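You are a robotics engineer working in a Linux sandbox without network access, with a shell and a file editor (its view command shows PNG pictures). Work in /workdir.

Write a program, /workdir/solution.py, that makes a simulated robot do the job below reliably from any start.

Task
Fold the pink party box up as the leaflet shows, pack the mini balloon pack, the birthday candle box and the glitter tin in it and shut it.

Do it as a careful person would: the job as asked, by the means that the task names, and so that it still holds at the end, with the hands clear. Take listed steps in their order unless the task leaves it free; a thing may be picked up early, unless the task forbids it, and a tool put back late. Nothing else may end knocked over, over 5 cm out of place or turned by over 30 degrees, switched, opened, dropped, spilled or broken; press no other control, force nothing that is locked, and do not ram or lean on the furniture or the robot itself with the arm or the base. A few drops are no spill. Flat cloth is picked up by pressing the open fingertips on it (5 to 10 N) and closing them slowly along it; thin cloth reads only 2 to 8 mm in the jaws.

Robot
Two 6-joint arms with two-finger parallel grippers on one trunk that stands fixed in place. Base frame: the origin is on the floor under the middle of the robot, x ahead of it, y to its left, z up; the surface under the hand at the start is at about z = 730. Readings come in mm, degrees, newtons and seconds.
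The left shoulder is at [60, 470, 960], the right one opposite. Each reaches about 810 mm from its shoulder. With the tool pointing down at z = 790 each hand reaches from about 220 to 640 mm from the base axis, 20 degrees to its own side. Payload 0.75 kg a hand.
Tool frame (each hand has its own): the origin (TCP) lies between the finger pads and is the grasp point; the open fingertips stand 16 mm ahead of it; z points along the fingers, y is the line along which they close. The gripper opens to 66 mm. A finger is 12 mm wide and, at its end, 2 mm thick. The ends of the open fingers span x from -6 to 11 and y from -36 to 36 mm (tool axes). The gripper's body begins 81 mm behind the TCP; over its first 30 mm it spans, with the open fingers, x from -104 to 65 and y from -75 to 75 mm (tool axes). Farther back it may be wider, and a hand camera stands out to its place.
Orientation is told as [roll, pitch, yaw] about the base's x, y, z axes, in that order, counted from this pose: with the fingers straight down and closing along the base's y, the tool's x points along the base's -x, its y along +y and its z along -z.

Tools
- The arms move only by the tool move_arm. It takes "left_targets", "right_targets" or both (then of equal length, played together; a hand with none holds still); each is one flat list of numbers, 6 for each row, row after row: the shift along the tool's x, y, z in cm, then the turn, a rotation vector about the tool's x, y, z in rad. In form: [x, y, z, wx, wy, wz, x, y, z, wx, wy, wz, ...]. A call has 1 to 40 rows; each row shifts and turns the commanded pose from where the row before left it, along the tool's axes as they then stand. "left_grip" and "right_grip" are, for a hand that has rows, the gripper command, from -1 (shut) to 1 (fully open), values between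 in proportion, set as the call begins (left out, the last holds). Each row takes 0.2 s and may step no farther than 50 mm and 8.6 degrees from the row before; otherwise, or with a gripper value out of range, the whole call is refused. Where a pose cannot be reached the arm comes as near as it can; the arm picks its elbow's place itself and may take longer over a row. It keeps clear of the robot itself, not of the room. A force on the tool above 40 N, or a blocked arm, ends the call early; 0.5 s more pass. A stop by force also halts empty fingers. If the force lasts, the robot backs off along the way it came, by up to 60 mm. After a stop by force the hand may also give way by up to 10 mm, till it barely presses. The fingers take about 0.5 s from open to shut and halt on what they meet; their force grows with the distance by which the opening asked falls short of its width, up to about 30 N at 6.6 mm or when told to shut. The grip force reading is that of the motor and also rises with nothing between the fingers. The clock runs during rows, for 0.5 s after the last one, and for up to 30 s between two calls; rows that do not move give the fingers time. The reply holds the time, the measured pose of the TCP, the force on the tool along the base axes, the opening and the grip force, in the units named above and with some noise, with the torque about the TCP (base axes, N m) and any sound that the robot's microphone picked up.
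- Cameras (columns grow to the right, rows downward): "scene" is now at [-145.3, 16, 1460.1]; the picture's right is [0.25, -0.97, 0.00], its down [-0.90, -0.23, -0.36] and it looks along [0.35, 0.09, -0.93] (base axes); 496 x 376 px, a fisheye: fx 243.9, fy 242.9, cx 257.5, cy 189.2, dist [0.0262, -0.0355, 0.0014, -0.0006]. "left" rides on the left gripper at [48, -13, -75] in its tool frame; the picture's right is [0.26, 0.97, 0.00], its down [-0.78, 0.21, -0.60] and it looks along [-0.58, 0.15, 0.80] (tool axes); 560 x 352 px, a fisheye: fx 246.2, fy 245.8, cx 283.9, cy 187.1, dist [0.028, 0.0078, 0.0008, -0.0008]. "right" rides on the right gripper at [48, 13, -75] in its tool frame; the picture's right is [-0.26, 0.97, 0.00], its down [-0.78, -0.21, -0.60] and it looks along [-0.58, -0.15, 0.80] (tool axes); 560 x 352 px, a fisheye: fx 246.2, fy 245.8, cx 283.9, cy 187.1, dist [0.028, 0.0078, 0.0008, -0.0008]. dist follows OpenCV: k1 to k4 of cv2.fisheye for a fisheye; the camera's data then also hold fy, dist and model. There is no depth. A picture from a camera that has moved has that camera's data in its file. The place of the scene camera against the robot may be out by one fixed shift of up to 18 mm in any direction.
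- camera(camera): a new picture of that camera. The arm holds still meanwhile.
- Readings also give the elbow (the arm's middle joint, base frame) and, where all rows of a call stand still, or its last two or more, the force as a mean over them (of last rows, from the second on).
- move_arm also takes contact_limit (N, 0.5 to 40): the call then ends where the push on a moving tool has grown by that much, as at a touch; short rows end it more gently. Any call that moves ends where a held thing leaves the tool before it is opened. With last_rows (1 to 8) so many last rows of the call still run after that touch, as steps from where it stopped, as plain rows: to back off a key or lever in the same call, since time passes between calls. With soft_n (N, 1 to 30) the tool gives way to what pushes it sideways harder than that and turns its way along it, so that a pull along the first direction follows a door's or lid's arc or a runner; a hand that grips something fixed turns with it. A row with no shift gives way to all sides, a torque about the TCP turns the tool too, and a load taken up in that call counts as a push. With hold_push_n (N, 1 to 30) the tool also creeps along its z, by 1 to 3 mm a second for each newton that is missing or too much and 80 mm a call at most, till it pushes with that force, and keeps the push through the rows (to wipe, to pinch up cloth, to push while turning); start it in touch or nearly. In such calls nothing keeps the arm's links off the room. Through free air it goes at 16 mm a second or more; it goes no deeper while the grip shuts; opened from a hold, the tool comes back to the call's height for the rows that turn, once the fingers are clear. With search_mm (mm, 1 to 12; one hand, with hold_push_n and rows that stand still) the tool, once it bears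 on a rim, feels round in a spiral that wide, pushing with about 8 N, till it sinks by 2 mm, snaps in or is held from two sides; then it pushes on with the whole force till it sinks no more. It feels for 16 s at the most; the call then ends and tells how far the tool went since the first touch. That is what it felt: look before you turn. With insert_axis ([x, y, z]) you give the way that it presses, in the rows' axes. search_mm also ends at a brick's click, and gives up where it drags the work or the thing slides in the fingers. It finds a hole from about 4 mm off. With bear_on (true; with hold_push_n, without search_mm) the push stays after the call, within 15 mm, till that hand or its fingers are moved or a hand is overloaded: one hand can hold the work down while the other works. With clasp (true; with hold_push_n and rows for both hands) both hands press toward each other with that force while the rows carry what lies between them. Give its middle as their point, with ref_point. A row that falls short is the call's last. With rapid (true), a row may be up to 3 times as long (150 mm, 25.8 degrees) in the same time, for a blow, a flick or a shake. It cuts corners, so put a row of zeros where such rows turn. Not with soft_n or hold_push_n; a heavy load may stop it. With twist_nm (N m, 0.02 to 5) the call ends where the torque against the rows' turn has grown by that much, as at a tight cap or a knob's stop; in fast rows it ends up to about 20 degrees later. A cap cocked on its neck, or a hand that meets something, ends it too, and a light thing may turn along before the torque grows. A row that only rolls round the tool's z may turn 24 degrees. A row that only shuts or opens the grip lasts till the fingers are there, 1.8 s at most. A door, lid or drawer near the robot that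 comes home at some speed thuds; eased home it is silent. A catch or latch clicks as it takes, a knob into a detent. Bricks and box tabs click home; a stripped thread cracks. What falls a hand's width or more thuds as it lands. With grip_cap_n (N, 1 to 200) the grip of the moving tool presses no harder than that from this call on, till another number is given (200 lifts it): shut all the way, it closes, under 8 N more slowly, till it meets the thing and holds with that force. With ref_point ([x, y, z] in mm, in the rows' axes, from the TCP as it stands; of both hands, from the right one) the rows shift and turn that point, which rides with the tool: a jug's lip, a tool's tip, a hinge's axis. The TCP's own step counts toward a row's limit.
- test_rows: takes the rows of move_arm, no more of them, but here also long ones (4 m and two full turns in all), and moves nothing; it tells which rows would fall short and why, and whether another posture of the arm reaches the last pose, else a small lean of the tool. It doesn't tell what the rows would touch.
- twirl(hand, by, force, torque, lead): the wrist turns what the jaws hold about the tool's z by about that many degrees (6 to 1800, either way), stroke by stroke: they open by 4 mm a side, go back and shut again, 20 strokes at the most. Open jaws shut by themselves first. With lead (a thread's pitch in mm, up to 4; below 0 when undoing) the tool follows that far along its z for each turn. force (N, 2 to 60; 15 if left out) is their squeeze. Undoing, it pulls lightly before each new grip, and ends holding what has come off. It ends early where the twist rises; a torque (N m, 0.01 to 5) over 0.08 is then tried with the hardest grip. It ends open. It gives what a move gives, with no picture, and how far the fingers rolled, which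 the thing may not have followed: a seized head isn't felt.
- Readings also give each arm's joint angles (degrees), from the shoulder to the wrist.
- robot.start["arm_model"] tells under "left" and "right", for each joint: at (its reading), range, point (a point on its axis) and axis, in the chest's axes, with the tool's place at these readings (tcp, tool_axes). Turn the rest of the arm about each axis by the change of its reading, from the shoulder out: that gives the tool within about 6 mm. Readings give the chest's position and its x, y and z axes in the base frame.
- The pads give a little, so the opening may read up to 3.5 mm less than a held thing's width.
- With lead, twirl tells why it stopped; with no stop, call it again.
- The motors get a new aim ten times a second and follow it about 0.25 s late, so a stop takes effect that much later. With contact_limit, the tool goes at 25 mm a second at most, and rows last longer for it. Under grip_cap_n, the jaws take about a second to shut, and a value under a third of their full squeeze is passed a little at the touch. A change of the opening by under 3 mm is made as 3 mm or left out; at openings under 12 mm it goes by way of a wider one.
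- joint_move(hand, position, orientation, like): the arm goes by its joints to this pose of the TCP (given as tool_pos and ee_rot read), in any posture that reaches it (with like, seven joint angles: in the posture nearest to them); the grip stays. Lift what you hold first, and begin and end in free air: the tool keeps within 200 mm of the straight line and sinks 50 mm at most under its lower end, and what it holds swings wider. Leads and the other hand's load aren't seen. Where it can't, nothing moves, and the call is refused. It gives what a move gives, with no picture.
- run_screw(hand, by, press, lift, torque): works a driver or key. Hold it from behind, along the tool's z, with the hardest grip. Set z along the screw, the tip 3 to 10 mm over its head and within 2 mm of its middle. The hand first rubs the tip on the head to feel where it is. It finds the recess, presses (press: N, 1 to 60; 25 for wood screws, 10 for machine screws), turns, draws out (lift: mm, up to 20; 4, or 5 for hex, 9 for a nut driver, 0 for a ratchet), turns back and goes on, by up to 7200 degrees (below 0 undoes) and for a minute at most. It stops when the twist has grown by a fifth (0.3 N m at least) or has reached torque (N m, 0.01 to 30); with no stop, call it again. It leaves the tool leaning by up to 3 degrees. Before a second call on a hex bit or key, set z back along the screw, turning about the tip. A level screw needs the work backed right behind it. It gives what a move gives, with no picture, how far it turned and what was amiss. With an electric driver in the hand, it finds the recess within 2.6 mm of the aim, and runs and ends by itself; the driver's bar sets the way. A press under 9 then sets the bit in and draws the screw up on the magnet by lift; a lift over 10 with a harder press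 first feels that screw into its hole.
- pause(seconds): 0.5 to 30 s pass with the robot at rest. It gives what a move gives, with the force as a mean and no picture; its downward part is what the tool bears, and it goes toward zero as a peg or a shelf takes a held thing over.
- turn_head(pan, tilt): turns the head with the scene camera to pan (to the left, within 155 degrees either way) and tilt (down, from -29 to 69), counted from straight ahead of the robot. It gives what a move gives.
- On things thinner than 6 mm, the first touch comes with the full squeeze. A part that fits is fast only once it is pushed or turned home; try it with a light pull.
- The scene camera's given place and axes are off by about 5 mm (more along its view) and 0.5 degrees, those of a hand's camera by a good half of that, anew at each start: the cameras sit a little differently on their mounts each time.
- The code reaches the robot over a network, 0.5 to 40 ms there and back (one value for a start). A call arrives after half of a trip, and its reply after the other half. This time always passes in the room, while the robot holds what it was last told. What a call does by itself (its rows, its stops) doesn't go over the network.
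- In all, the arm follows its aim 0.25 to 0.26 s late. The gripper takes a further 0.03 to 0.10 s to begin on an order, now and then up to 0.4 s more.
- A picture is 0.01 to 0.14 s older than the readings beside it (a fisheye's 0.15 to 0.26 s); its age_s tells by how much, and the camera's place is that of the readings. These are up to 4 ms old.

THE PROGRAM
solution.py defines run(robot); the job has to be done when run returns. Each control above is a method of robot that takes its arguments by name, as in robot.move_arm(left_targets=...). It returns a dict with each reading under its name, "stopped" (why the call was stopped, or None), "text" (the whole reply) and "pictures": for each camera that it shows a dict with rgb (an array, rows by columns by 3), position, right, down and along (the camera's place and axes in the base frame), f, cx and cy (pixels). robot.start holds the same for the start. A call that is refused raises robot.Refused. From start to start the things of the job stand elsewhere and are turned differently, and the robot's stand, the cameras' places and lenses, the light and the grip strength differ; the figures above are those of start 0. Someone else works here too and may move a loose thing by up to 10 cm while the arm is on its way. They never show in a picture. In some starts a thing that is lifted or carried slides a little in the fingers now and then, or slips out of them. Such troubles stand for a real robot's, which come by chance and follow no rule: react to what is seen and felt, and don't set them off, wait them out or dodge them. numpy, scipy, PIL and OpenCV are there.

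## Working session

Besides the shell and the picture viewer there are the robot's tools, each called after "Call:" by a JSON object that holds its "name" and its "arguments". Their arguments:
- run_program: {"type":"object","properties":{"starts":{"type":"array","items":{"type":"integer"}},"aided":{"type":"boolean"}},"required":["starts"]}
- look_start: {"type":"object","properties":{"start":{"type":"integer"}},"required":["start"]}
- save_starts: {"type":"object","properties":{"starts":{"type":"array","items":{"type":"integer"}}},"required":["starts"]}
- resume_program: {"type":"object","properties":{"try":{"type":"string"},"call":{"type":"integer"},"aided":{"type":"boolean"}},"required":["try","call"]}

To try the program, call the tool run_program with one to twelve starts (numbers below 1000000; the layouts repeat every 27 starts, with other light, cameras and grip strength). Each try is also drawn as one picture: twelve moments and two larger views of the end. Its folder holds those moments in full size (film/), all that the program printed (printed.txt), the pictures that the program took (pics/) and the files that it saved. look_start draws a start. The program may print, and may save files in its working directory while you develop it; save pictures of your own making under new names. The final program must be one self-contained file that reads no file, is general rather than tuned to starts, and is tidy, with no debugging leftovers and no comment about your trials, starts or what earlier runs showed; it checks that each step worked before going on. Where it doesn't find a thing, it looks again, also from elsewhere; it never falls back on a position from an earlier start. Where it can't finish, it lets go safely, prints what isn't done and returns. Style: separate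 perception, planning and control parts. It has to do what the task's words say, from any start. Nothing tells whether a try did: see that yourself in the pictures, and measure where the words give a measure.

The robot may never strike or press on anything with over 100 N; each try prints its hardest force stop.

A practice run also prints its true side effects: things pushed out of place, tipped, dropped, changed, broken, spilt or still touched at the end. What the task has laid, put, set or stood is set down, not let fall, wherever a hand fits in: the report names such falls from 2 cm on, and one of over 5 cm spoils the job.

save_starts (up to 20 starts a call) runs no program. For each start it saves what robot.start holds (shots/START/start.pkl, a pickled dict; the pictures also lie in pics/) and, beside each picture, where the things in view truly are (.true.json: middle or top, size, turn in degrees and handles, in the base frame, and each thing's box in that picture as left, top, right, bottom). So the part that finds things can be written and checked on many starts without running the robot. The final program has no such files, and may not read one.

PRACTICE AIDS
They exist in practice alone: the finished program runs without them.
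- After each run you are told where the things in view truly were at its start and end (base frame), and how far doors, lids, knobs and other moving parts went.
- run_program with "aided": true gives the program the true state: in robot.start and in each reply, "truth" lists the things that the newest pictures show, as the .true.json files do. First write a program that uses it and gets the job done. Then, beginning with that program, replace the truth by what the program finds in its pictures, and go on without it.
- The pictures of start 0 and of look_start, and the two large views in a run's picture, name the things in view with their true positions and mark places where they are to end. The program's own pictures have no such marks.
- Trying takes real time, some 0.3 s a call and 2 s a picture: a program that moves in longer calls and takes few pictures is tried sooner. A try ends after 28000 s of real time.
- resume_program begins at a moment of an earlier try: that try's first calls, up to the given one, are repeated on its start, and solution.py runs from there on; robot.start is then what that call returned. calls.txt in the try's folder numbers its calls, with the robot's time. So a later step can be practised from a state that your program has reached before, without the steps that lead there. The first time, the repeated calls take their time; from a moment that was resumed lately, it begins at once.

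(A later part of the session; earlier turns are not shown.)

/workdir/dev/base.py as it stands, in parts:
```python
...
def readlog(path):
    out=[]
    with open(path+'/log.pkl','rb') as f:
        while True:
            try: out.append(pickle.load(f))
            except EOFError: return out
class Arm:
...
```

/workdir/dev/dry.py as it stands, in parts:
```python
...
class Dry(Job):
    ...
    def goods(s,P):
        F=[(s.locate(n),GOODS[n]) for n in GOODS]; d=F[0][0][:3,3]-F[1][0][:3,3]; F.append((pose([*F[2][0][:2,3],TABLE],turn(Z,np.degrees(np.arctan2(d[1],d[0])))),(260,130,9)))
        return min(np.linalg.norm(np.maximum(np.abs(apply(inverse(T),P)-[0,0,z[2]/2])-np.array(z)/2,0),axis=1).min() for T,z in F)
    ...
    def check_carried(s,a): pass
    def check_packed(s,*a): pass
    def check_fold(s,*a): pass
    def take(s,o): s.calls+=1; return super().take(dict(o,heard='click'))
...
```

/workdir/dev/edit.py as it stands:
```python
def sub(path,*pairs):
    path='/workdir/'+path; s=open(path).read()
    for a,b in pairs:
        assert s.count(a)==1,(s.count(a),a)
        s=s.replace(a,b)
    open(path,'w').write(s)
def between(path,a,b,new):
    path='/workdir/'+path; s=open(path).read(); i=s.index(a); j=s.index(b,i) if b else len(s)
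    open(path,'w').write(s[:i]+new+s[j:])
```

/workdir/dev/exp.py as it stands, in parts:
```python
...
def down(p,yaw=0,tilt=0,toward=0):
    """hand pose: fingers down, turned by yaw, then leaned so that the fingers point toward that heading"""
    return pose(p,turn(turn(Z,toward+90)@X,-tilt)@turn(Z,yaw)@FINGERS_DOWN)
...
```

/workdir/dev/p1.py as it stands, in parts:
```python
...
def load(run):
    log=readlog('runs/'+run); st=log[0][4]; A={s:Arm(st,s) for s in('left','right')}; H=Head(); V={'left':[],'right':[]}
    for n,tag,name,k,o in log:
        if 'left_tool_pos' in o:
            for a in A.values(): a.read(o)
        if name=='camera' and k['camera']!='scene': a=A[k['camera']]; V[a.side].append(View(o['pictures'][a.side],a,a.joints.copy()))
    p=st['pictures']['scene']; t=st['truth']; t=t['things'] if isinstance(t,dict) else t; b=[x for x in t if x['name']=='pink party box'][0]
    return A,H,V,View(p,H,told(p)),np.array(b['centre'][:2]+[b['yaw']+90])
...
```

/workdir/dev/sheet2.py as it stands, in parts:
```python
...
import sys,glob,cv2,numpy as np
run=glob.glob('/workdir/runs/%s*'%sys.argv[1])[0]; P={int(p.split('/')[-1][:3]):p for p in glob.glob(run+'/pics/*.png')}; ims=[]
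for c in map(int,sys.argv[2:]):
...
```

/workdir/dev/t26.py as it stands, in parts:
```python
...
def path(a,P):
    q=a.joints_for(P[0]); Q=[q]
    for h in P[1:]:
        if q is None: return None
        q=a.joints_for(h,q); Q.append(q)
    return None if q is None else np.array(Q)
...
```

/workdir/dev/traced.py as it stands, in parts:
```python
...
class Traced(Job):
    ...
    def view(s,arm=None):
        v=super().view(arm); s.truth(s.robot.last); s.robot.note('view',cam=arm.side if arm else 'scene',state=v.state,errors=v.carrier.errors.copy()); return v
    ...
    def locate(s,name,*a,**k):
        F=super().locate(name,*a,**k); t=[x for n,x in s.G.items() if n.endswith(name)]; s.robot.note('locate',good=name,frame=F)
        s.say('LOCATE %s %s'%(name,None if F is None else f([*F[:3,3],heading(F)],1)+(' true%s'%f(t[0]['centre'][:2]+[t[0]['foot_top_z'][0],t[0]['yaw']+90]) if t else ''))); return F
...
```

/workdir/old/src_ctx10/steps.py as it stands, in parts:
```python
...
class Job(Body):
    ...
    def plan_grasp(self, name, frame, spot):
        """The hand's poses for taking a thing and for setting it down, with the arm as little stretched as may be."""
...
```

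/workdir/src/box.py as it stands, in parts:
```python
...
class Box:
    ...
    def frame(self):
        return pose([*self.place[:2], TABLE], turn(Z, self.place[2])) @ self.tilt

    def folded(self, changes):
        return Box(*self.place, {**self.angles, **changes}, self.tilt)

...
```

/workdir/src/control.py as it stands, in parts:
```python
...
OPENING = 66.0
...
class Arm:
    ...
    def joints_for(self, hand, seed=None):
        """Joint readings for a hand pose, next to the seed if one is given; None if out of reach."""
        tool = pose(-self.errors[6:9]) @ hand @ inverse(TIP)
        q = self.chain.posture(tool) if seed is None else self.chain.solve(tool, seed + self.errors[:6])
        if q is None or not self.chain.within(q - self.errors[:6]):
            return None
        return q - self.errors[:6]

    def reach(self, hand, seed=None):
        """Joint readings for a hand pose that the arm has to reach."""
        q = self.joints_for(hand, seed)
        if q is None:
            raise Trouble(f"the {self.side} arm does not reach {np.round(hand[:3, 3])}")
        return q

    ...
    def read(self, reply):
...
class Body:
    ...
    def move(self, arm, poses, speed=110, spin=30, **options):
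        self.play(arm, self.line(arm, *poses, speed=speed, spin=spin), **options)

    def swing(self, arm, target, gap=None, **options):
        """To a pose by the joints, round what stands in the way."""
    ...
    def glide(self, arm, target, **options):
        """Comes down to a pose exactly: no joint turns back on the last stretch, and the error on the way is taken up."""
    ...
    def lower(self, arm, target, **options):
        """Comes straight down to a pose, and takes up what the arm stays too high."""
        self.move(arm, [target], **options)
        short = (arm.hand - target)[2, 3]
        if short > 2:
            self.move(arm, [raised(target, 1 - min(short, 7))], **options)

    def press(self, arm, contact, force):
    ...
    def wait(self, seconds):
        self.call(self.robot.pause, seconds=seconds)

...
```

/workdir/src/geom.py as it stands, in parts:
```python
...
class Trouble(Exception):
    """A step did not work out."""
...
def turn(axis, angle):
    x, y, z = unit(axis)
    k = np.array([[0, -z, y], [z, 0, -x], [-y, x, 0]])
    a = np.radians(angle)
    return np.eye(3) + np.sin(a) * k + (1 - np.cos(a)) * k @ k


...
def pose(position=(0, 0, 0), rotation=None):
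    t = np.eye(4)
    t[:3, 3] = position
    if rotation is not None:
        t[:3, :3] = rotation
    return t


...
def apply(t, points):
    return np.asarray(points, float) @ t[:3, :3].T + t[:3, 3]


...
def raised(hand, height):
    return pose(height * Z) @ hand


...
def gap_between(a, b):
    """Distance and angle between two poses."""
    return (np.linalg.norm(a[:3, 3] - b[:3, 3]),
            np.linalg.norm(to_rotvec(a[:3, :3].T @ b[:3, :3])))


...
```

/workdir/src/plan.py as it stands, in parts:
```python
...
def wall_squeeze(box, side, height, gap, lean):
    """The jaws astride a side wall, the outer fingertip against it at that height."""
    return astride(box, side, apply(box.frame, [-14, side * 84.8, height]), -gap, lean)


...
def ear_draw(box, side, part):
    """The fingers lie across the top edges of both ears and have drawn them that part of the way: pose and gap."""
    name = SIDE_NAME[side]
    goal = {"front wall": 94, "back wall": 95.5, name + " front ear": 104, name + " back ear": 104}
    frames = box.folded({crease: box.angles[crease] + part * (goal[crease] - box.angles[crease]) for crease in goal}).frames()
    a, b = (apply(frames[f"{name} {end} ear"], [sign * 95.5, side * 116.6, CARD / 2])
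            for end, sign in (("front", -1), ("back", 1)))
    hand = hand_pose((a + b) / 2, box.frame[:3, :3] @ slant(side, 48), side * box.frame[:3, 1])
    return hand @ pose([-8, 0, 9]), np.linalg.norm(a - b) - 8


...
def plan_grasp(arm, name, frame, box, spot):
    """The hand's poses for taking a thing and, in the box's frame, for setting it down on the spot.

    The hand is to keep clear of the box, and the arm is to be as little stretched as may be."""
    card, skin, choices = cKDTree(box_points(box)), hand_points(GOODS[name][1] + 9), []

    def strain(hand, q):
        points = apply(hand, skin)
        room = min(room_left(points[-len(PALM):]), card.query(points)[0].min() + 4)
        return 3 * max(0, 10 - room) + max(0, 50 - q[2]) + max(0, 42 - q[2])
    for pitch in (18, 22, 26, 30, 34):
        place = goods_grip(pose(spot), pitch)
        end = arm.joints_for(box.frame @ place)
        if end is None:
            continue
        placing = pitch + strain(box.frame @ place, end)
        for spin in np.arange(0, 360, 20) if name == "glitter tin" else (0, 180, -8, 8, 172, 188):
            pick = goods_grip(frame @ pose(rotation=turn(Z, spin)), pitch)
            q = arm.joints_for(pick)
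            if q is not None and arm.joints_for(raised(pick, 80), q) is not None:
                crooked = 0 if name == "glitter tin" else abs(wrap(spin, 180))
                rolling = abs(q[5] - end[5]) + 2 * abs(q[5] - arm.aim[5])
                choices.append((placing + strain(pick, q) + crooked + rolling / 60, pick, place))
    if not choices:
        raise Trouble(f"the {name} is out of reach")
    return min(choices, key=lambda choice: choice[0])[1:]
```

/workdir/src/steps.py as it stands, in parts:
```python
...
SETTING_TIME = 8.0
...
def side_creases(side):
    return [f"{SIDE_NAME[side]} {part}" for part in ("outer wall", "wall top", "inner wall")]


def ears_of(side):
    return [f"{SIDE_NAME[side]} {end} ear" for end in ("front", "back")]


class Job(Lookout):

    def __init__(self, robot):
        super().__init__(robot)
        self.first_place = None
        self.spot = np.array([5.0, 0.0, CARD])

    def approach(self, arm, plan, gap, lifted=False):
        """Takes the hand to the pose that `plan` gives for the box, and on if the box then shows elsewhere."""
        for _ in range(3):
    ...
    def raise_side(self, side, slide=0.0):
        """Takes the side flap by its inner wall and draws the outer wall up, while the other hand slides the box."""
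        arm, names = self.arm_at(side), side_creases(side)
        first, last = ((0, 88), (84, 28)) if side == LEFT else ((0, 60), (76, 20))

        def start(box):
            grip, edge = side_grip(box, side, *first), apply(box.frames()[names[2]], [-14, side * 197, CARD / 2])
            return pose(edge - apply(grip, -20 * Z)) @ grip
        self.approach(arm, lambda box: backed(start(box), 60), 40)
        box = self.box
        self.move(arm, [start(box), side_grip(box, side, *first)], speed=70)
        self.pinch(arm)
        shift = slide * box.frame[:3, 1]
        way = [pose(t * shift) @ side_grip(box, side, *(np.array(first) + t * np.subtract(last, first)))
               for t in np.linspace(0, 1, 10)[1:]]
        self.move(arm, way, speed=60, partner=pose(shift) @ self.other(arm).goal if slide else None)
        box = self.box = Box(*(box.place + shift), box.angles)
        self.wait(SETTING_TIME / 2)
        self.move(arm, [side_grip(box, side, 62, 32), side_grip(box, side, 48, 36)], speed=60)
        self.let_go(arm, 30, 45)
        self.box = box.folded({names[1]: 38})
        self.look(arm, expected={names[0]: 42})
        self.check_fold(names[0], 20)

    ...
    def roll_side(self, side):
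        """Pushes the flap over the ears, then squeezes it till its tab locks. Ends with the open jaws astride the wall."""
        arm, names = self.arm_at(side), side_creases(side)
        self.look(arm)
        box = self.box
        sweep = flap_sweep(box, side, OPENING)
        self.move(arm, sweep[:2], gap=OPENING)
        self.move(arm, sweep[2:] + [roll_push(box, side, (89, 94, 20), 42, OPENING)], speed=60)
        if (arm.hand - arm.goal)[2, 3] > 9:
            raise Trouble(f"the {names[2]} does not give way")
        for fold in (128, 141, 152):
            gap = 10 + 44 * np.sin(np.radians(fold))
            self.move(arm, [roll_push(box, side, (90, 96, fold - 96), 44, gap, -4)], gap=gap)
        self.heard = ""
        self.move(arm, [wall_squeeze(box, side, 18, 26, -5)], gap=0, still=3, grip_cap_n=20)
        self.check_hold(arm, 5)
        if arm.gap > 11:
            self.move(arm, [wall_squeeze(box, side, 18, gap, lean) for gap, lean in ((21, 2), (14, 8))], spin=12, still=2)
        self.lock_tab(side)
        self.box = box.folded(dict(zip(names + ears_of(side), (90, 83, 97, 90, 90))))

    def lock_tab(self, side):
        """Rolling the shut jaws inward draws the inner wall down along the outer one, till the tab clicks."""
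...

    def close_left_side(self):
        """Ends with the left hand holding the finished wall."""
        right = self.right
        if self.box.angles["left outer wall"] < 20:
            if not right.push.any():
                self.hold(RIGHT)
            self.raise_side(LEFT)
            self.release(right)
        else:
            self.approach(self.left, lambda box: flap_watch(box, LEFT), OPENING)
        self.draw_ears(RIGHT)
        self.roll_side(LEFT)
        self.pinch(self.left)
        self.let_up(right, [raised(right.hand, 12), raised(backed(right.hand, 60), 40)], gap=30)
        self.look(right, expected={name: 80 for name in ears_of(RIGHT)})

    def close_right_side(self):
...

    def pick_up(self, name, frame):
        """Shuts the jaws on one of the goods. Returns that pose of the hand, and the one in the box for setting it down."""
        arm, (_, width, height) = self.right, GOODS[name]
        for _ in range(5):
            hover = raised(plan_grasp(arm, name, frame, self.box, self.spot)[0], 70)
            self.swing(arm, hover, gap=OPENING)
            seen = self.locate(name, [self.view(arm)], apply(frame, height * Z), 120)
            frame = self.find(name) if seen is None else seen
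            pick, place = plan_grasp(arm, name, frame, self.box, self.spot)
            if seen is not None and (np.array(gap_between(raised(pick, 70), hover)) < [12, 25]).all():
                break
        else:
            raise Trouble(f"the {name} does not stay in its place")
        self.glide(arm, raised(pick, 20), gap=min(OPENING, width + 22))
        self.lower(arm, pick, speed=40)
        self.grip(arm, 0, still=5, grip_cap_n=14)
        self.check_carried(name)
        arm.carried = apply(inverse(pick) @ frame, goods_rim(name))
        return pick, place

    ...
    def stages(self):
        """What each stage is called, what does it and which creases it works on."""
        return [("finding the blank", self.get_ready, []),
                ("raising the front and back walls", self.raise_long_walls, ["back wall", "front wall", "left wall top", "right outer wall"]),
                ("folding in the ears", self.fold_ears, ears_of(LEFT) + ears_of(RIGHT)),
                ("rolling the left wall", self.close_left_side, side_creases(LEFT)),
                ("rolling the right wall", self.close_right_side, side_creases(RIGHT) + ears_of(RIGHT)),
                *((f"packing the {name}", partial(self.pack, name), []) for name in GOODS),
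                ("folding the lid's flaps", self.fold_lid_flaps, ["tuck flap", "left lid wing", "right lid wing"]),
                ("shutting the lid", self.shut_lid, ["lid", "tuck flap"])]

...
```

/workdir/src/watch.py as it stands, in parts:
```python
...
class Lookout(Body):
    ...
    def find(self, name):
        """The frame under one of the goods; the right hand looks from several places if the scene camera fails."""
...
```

```bash
cd /workdir && sed -n "/== pack\['balloon/,/CLEAR/p" runs/088_start82/trace.txt | cut -c1-170 | head -20; echo;  sed -n "/== pack\['balloon/,/CLEAR/p" runs/088_start104/trace.txt | cut -c1-170 | head -24; grep -h "LOCATE" runs/088_start{93,94,101,107}/trace.txt | awk '{ if ($0 ~ /7(33|49|65)\.0/) print }'
```

```text
314 499s == pack['balloon pack']
315 500s swing<approach:35<shift_box 
316 504s swing<approach:35<shift_box l [-20 75 90] e[-0 -1 -0] g35.4 F[-5 7 1] 
319 505s LOOK approach:36<shift_box moved[-0.8 1.8 -0.0][0.0 -0.0 0.3] err[1.4 -3.4 0.4][-0.0 0.1 -0.7] 
320 506s shift_box:294<move_box l [-23 78 30] e[-1 2 0] g35.4 F[1 -0 3] 
321 508s pinch:42<shift_box l [-23 76 30] e[-1 2 -1] g8.6 F[-1 0 5] 
322 510s tow:287<shift_box l [-26 76 29] e[1 0 0] g8.6 F[3 8 2]  box[335 117 44 1]
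323 512s let_go<move_box:301<pack l [-27 77 89] e[0 1 -1] g29.7 F[2 1 -6] 
324 518s park<pack:478 l [194 206 280] e[-0 0 -1] g29.7 F[4 -8 2] 
325 518s LOCATE balloon pack [437.1 -97.8 739.0 48.5] true[439 -95 739 53]
326 525s swing<pick_up:427<pack r [-78 -226 84] e[-1 -0 -1] g66.0 F[0 1 3] 
327 526s pick_up:428<pack 
328 526s LOCATE balloon pack [439.7 -99.7 739.0 52.9] true[439 -95 739 53]
328 526s CLEAR the right arm does not reach [ 439. -100.  764.]
336 539s == pack['balloon pack']
337 540s park<pack:478 l [194 206 283] e[1 1 3] g45.5 F[-3 3 -2] 
338 540s LOCATE balloon pack [437.2 -97.9 739.0 48.5] true[439 -95 739 53]
339 548s swing<pick_up:427<pack r [-78 -226 84] e[-1 -1 -1] g66.0 F[1 1 3] 
340 549s pick_up:428<pack 
341 549s LOCATE balloon pack [439.8 -100.1 739.0 52.8] true[439 -95 739 53]

315 501s == pack['balloon pack']
316 506s swing<approach:35<shift_box l [-20 79 90] e[-0 -1 -0] g35.4 F[-5 6 2] 
319 507s LOOK approach:36<shift_box moved[0.2 1.3 0.0][-0.0 0.0 -0.1] err[4.1 1.5 0.4][-0.0 0.1 -0.0] 
320 508s shift_box:294<move_box l [-22 82 30] e[-2 0 -0] g35.4 F[0 -1 3] 
321 510s pinch:42<shift_box l [-21 82 29] e[-1 1 -1] g8.6 F[-1 -0 5] 
322 512s tow:287<shift_box l [-22 78 29] e[0 -0 -0] g8.6 F[3 6 3]  box[333 111 44 1]
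323 514s let_go<move_box:301<pack l [-22 79 88] e[0 0 -2] g29.7 F[1 -0 -5] 
324 520s park<pack:478 l [197 212 279] e[-0 1 -1] g29.7 F[3 -6 1] 
325 520s LOCATE balloon pack [418.3 -240.1 739.0 89.7] true[413 -243 739 267]
326 524s swing<pick_up:427<pack r [-181 -314 87] e[-2 -1 2] g65.8 F[1 0 3] 
327 524s pick_up:428<pack 
328 524s LOCATE balloon pack [419.4 -240.1 739.0 87.6] true[413 -243 739 267]
329 526s glide<pick_up:435<pack r [-178 -311 45] e[-2 -1 0] g65.8 F[1 1 2] 
330 527s glide<pick_up:435<pack r [-178 -313 35] e[1 0 0] g65.8 F[2 1 2] 
331 528s lower<pick_up:436<pack r [-178 -314 27] e[1 -1 12] g66.0 F[-7 3 22] 
332 529s lower<pick_up:436<pack r [-178 -315 27] e[1 -1 18] g66.0 F[-16 2 28] 
333 536s pick_up:437<pack r [-180 -307 26] e[-1 6 18] g35.2 F[-15 6 33] 
333 536s CLEAR the balloon pack is not in the hand
341 546s == pack['balloon pack']
342 547s park<pack:478 l [199 211 281] e[1 0 1] g45.5 F[-3 4 -2] 
343 547s LOCATE balloon pack [407.3 -218.5 739.0 90.8] true[402 -221 739 266]
344 551s swing<pick_up:427<pack r [-175 -291 85] e[-3 -2 0] g66.0 F[3 -0 4] 
345 552s pick_up:428<pack 
346 552s LOCATE balloon pack [407.6 -217.6 739.0 85.8] true[402 -221 739 266]
346 549s LOCATE balloon pack [338.2 114.3 733.0 44.0] true[341 115 733 224]
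368 578s LOCATE candle box [338.3 112.6 749.0 43.3] true[341 114 749 43]
390 604s LOCATE glitter tin [336.9 114.9 765.0 -4.2] true[340 116 765 6]
404 637s LOCATE balloon pack [333.2 118.1 733.0 43.8] true[340 115 733 44]
431 684s LOCATE candle box [336.8 120.1 749.0 43.3] true[343 117 749 224]
453 708s LOCATE glitter tin [337.7 120.7 765.0 -4.9] true[344 117 765 198]
345 555s LOCATE balloon pack [336.0 115.9 733.0 43.2] true[345 109 733 43]
371 600s LOCATE candle box [333.8 116.6 749.0 44.1] true[343 110 749 224]
393 624s LOCATE glitter tin [333.7 122.4 765.0 -84.9] true[342 115 765 186]
330 556s LOCATE balloon pack [341.0 116.5 733.0 44.2] true[346 118 733 44]
352 581s LOCATE candle box [338.7 112.2 749.0 43.9] true[344 114 749 44]
379 623s LOCATE glitter tin [341.9 113.0 765.0 -4.8] true[346 114 765 -87]
```

```bash
cd /workdir && cat > dev/goodtruth.py <<'E'
"""goodtruth.py RUN name first last"""
import sys,glob; sys.path[:0]=['/workdir/dev','/workdir/src']
from base import readlog
run=glob.glob('/workdir/runs/%s*'%sys.argv[1])[0]; last=None
for n,tag,name,k,o in readlog(run):
    if 'truth' in o and int(sys.argv[3])<=n<=int(sys.argv[4]):
        t=o['truth']; t=t['things'] if isinstance(t,dict) else t
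        x=[(x['centre'],x['yaw']) for x in t if x['name'].endswith(sys.argv[2])]
        if x!=last: print(n,name,o.get('t'),x,o.get('right_tool_pos'))
        last=x
E
python3 dev/goodtruth.py 088_start104 pack 324 345; python3 dev/goodtruth.py 087_start54 tin 361 372; python3 dev/goodtruth.py 087_start64 "candle box" 358 366; python3 dev/goodtruth.py 087_start61 "tin" 385 403
cat > dev/rollstat.py <<'E'
"""rollstat.py RUN... : true angles and forces in each roll_side"""
import sys,glob,re
for run in sys.argv[1:]:
  for d in sorted(glob.glob('/workdir/runs/%s*'%run)):
    try: L=open(d+'/trace.txt').read().split('\n')
    except OSError: continue
    A={}; out=None
    for l in L:
        if 'LOOK' not in l and 'SURVEY' not in l: A.update({k:int(v) for k,v in re.findall(r' (\w+)=(-?\d+)',l)})
        m=re.search(r'== roll_side\[(-?1)',l)
        if m:
            if out: print(out)
            s='l' if m[1]=='1' else 'r'; out='%s %s fw%d bw%d o%d t%d |'%(d[-11:].replace('start',''),s,A['fw'],A['bw'],A.get(s+'ow',0),A.get(s+'wt',0)); k=0; continue
        if out and (' roll_side:' in l or ' lock_tab:' in l) and 'LOOK' not in l and ' g' in l:
            k+=1; g=re.search(r' g([\d.]+) F\[(\S+) (\S+) (\S+)\]',l)
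            if 'roll_side:' in l.split()[2] and k in(2,5,6,7): out+=' %d/%d'%(A.get(s+'wt',0),A.get(s+'iw',0))+('g%s'%g[1] if k>5 else '')
            elif 'lock_tab' in l.split()[2]: out+=' %d'%A.get(s+'wt',0)
            if 'click' in l: out+='*'
            if 'STOP' in l: out+=' STOP'
        if out and ('==' in l or 'CLEAR' in l): print(out); out=None
E
python3 dev/rollstat.py 085 087 088
```

```text
324 move_arm 519.7 [([413.0, -243.0, 747.0], 177.0)] [327.4, -159.8, 1016.2]
329 move_arm 526.1 [([390.0, -225.0, 747.0], 174.0)] [413.5, -235.4, 789.9]
332 move_arm 529.1 [([390.0, -225.0, 747.0], 175.0)] [416.6, -237.9, 771.5]
333 move_arm 535.6 [([399.0, -222.0, 747.0], 176.0)] [410.3, -233.8, 771.3]
334 move_arm 536.4 [([400.0, -221.0, 747.0], 176.0)] [411.1, -233.5, 771.4]
335 move_arm 538.2 [([401.0, -221.0, 747.0], 176.0)] [412.3, -233.2, 771.3]
336 move_arm 539.5 [([402.0, -221.0, 747.0], 176.0)] [412.5, -233.5, 772.6]
361 camera None [([366.0, -154.0, 747.0], -20.0)] None
366 move_arm 591.3 [([404.0, -114.0, 747.0], -6.0)] [367.6, -165.7, 787.8]
358 move_arm 586.7 [([348.0, -210.0, 747.0], -79.0)] [333.6, 114.3, 868.2]
362 move_arm 591.2 [([360.0, -182.0, 747.0], -75.0)] [341.6, -213.9, 826.3]
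385 camera None [([366.0, -158.0, 747.0], -28.0)] None
389 move_arm 634.0 [([367.0, -160.0, 747.0], -27.0)] [359.4, -161.5, 758.8]
390 move_arm 636.8 [([348.0, -140.0, 747.0], -24.0)] [360.8, -162.9, 837.9]
085_31 l fw87 bw86 o42 t38 | 99/13 99/54 99/62g23.6 70/110g10.1 84* 84
085_31 r fw87 bw86 o37 t40 | 99/10 STOP 99/38 99/42g36.9 99/54g28.9 STOP 84* 84
085_32 l fw92 bw90 o40 t40 | 95/15 99/54 99/61g24.8 70/110g10.0 75 75 75 81* 81
085_32 r fw88 bw88 o36 t40 | 99/10 99/52 95/64g23.1 70/110g10.1 81* 81
085_41 l fw88 bw88 o42 t41 | 99/11 99/52 90/71g22.4 70/110g9.9 82* 82
085_41 r fw88 bw88 o35 t39 | 99/8 99/47 STOP 99/47g49.8 99/52g32.0 83* 83
085_49 l fw88 bw82 o43 t36 | 93/14 93/57 93/70g21.8 70/109g10.1 83* 83
085_49 r fw88 bw87 o44 t41 | 99/9 99/47 99/62g21.8 70/110g9.8 85* 85
085_51 l fw90 bw90 o43 t40 | 99/12 99/53 99/60g24.2 70/110g10.1 86* 86
085_51 r fw88 bw90 o48 t38 | 99/9 99/48 99/60g21.4 70/106g11.0 79 79 79* 94 94
085_52 l fw87 bw87 o41 t39 | 99/10 99/53 94/66g23.0 69/110g10.1 84* 84
085_52 r fw87 bw87 o35 t40 | 99/10 99/48 95/64g21.9 71/109g9.8 85* 85
087_54 l fw88 bw88 o41 t38 | 99/10 99/53 94/66g23.1 70/110g10.0 82* 82
087_54 r fw88 bw88 o49 t39 | 99/10 99/51 99/60g22.9 70/107g10.8 82* 82
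087_57 l fw92 bw89 o43 t36 | 99/11 99/52 96/63g23.4 70/110g9.8 81* 81
087_57 r fw88 bw89 o46 t40 | 99/11 99/49 STOP 99/49g50.0 99/55g29.4 82* 82
087_60 l fw88 bw87 o42 t37 | 99/9 99/51 89/72g22.1 70/110g9.9 81* 81
087_60 r fw88 bw87 o45 t40 | 99/11 99/52 92/68g22.4 70/110g9.9 82* 82
087_61 l fw90 bw89 o42 t41 | 99/11 99/53 95/66g23.0 70/110g10.2 81* 81
087_61 r fw87 bw89 o46 t39 | 99/11 99/50 99/62g23.2 71/109g9.9 81* 81
087_62 l fw89 bw89 o41 t38 | 99/12 99/53 94/65g23.5 70/110g10.2 82* 82
087_62 r fw89 bw89 o46 t39 | 99/9 99/49 99/61g22.0 70/110g10.2 84* 84
087_64 l fw88 bw87 o41 t39 | 99/10 99/52 92/68g23.0 70/110g10.1 82* 82
087_64 r fw88 bw87 o46 t40 | 99/11 99/51 99/61g23.4 70/110g10.1 82* 82
087_69 l fw89 bw88 o42 t38 | 99/10 99/53 95/65g23.8 71/109g9.6 82* 82
087_69 r fw89 bw88 o35 t39 | 99/9 99/48 99/61g21.8 70/110g10.1 82* 82
087_72 l fw87 bw87 o42 t38 | 98/10 98/53 96/64g23.1 70/110g9.9 82* 82
087_72 r fw87 bw87 o47 t38 | 99/10 99/51 99/61g22.0 70/110g9.9 82* 82
88_101 l fw89 bw88 o42 t38 | 99/12 99/53 99/62g23.8 72/108g9.7 82* 82
88_101 r fw89 bw88 o46 t39 | 99/9 99/45 99/62g21.2 70/110g10.3 83* 83
88_102 l fw92 bw86 o42 t39 | 96/17 96/58 91/70g23.0 66/114g9.8 70 70 70 76 76 76 78 78 78 78* 78
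88_102 r fw89 bw88 o46 t39 | 99/10 99/47 96/62g22.1 68/112g10.1 89* 89
88_104 l fw91 bw89 o43 t38 | 99/12 99/53 89/72g22.4 68/112g9.9 86* 86
88_104 r fw88 bw89 o45 t40 | 99/10 99/47 95/64g20.7 65/115g9.9 86* 86
88_107 l fw91 bw92 o42 t39 | 87/27 99/53 99/60g23.5 70/110g10.1 75 79 79 83* 83
88_107 r fw88 bw88 o45 t40 | 99/11 99/51 93/67g22.1 70/110g10.3 89* 89
088_82 l fw89 bw88 o42 t38 | 99/11 99/51 96/63g23.8 71/109g9.9 84* 84
088_82 r fw89 bw88 o47 t39 | 98/9 98/45 STOP 98/50g50.4 98/55g30.6 84* 84
088_93 l fw89 bw90 o44 t37 | 99/11 99/52 82/82g20.2 68/112g9.9 80* 80
088_93 r fw89 bw90 o47 t39 | 99/8 99/47 99/61g20.8 70/110g10.2 82* 82
088_94 l fw93 bw90 o35 t43 | 78/15 STOP
088_94 l fw92 bw90 o48 t45 | 87/26 99/54 93/68g23.0 68/112g9.8 78 78 78 81* 81
088_94 r fw88 bw90 o44 t40 | 99/9 99/48 99/61g21.6 68/112g9.9 84* 84
088_97 l fw92 bw85 o43 t38 | 94/16 94/56 90/71g22.0 70/110g10.1 70 70 70 72 72 72 72 76 76 76 76 76 76 76 76 78 78 78
088_97 l fw91 bw89 o90 t78 | 78/104 78/101* 78/101g9.4 78 78 78 81 81 81 81 81 81 81 81 81 81 81 81 81 81 81
088_97 l fw91 bw89 o90 t81 | 81/98 81/98 81/98g9.4 81 81 81 81 81 81 81 81 81 81 81 81 81 81 81 81 81 81
088_97 l fw91 bw89 o90 t81 | 81/98 81/98 81/98g9.4 81 81 81 81 81 81 81 81 81 84 84 84 84 84 84 84 84 84
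```

```bash
cd /workdir && cat > /tmp/t.py <<'E'
import sys; sys.path[:0]=['/workdir/dev','/workdir/src']
from steps import *
from base import readlog
import pickle
np.set_printoptions(suppress=True,linewidth=200,precision=1)
L=readlog('/workdir/runs/088_start82'); st=L[0][4]; S=pickle.load(open('/workdir/runs/088_start82/states.pkl','rb'))
R=Arm(st,'right'); d=S[336]; R.__dict__.update(d['arms'][1]); box=Box(*d['box'][0],*d['box'][1:])
print(R.errors[:6],R.aim)
for n,t,name,k,o in L:
    if n in(326,328) and 'right_joint angles' in o: print(n,o['right_joint angles']); R.read(o); R.aim=R.joints
pick,place=plan_grasp(R,'balloon pack',pose([439.7,-99.7,739],turn(Z,52.9)),box,np.array([5,0,3.]))
print(R.joints_for(pick),R.joints_for(raised(pick,20)),R.joints_for(raised(pick,20),R.aim),R.joints_for(box.frame@place))
E
python3 /tmp/t.py
```

```text
[-0.3  0.2 -0.3 -0.3  2.1 -1.5] [50.4 11.7 83.3  0.4 82.9 51.6]
326 [46.1, 29.8, 0.0, 96.6, -3.3, 29.6, -170.7]
[ 43.4  38.6  96.7   9.6  21.1 163.9] [ 43.4  36.   96.8   8.8  23.6 164.8] None [  68.2   62.    49.6  -11.5   46.7 -148. ]
```

```bash
cd /workdir
cat > /tmp/e.py <<'E'
import sys; sys.path.insert(0,'/workdir/dev')
from edit import *
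sub('src/plan.py',('"front wall": 94, "back wall": 95.5','"front wall": 91, "back wall": 94.5'),
("if q is not None and arm.joints_for(raised(pick, 80), q) is not None:","if q is not None and abs(q[5]) < 166 and arm.joints_for(raised(pick, 80), q) is not None:"))
sub('src/control.py',('''        short = (arm.hand - target)[2, 3]
        if short > 2:''','''        short = (arm.hand - target)[2, 3]
        if short > 9:
            raise Trouble(f"something is in the way of the {arm.side} hand")
        if short > 2:'''))
between('src/steps.py','    def pick_up','        self.lower(arm, pick, speed=40)','''    def hover_over(self, name, frame):
        """Brings the open jaws close over one of the goods, looking on the way. Returns its frame and the grasp's plan."""
        arm, (_, width, height) = self.right, GOODS[name]

        def seen_again():
            return self.locate(name, [self.view(arm)], apply(frame, height * Z), 120)
        for _ in range(6):
            self.swing(arm, raised(plan_grasp(arm, name, frame, self.box, self.spot)[0], 70), gap=OPENING)
            seen = seen_again()
            if seen is not None:
                frame, (pick, place) = seen, plan_grasp(arm, name, seen, self.box, self.spot)
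                if gap_between(raised(pick, 70), arm.goal)[0] > 12 or abs(arm.reach(pick)[5] - arm.aim[5]) > 25:
                    continue
                self.glide(arm, raised(pick, 22), gap=min(OPENING, width + 22))
                seen = seen_again()
                if seen is not None and gap_between(seen, frame)[0] < 4:
                    return frame, pick, place
            frame = self.find(name) if seen is None else seen
        raise Trouble(f"the {name} does not stay in its place")

    def pick_up(self, name, frame):
        """Shuts the jaws on one of the goods. Returns that pose of the hand, and the one in the box for setting it down."""
        arm, (frame, pick, place) = self.right, self.hover_over(name, frame)
''')
sub('src/steps.py',('''        self.heard = ""
        self.move(arm, [wall_squeeze(box, side, 18, 26, -5)]''','''        self.move(arm, [wall_squeeze(box, side, 18, 26, -5)]'''),
('''        self.lock_tab(side)
        self.box = box.folded(dict(zip(names + ears_of(side), (90, 83, 97, 90, 90))))
''','''        self.lock_tab(side)
'''),
('''    def close_left_side(self):
        """Ends with the left hand holding the finished wall."""
        right = self.right
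''','''    def close_side(self, side):
        """Rolls a side wall, unless its tab has been heard to lock already."""
        if "click" not in self.heard:
            self.close_left_side() if side == LEFT else self.close_right_side()
        self.box, self.heard = self.box.folded(closed_side(side)), ""

    def close_left_side(self):
        """Ends with the left hand holding the finished wall."""
        right = self.right
'''),
('''        self.wait(SETTING_TIME / 2)
        self.move(arm, [arm.goal, wall_squeeze''','''        self.box = box.folded(closed_side(side))
        self.wait(SETTING_TIME / 2)
        self.move(arm, [arm.goal, wall_squeeze'''),
('''class Job(Lookout):
''','''def closed_side(side):
    return dict(zip(side_creases(side) + ears_of(side), (90, 83, 97, 90, 90)))


class Job(Lookout):
'''),
("self.close_left_side, side_creases(LEFT)","partial(self.close_side, LEFT), side_creases(LEFT)"),
("self.close_right_side, side_creases(RIGHT)","partial(self.close_side, RIGHT), side_creases(RIGHT)"),
("            self.close_left_side() if side == LEFT else self.close_right_side()\n","            (self.close_left_side if side == LEFT else self.close_right_side)()\n"),
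)
E
python3 /tmp/e.py; sed -n '/def roll_side/,/def close_left_side/p' src/steps.py; grep -ho "HEARD .*" runs/08[5-8]*/trace.txt | sort | uniq -c
```

```text
    def roll_side(self, side):
        """Pushes the flap over the ears, then squeezes it till its tab locks. Ends with the open jaws astride the wall."""
        arm, names = self.arm_at(side), side_creases(side)
        self.look(arm)
        box = self.box
        sweep = flap_sweep(box, side, OPENING)
        self.move(arm, sweep[:2], gap=OPENING)
        self.move(arm, sweep[2:] + [roll_push(box, side, (89, 94, 20), 42, OPENING)], speed=60)
        if (arm.hand - arm.goal)[2, 3] > 9:
            raise Trouble(f"the {names[2]} does not give way")
        for fold in (128, 141, 152):
            gap = 10 + 44 * np.sin(np.radians(fold))
            self.move(arm, [roll_push(box, side, (90, 96, fold - 96), 44, gap, -4)], gap=gap)
        self.move(arm, [wall_squeeze(box, side, 18, 26, -5)], gap=0, still=3, grip_cap_n=20)
        self.check_hold(arm, 5)
        if arm.gap > 11:
            self.move(arm, [wall_squeeze(box, side, 18, gap, lean) for gap, lean in ((21, 2), (14, 8))], spin=12, still=2)
        self.lock_tab(side)

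    def lock_tab(self, side):
        """Rolling the shut jaws inward draws the inner wall down along the outer one, till the tab clicks."""
        arm, box = self.arm_at(side), self.box
        for height in (18, 14, 11, 10, 10, 10):
            self.move(arm, [wall_squeeze(box, side, height, 9.5, -9)], spin=12, still=1, grip_cap_n=20)
            if "click" in self.heard:
                break
            self.move(arm, [wall_squeeze(box, side, height - 7, 9.5, -6)], speed=10, still=1, grip_cap_n=12)
            if "click" in self.heard:
                break
            self.move(arm, [wall_squeeze(box, side, height - 4, 9.5, 5)], spin=15, grip_cap_n=5)
        else:
            raise Trouble(f"the {SIDE_NAME[side]} tab does not lock")
        self.box = box.folded(closed_side(side))
        self.wait(SETTING_TIME / 2)
        self.move(arm, [arm.goal, wall_squeeze(box, side, 26, 9.5, 0)], gap=26, spin=15, speed=25, grip_cap_n=200)

    def close_side(self, side):
        """Rolls a side wall, unless its tab has been heard to lock already."""
        if "click" not in self.heard:
            (self.close_left_side if side == LEFT else self.close_right_side)()
        self.box, self.heard = self.box.folded(closed_side(side)), ""

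    def close_left_side(self):
     43 HEARD click
      1 HEARD thud, thud OUT row 19 (row 19: the arm would meet the robot's body; short by 11.0 mm and 4.0 degrees)
```

```bash
cd /workdir && cat > /tmp/e.py <<'E'
import sys; sys.path.insert(0,'/workdir/dev')
from edit import *
sub('src/steps.py',("partial(self.close_side, LEFT), side_creases(LEFT)","partial(self.close_side, LEFT), side_creases(LEFT) + ears_of(RIGHT)"))
sub('dev/dry.py',("    def check_packed(s,*a): pass\n","    def close_side(s,side): s.heard=''; super().close_side(side)\n"))
E
python3 /tmp/e.py; timeout 500 python3 dev/dry2.py 1 9 2>&1 | tail
```

```text
   close_right_side right n1 lo[ 6.  70.  54.4] ends[ 9.3 70.  84.6] 0.1s
1 [309. 226.  -8.] hover_over/goods 11 12s
   close_right_side right n1 lo[ 6.  70.  54.4] ends[ 9.3 70.  84.5] 0.1s
9 [358. 220.  -2.] lever_front_wall/plat 0 roll_back/plat 8 hover_over/goods 11 11s
```

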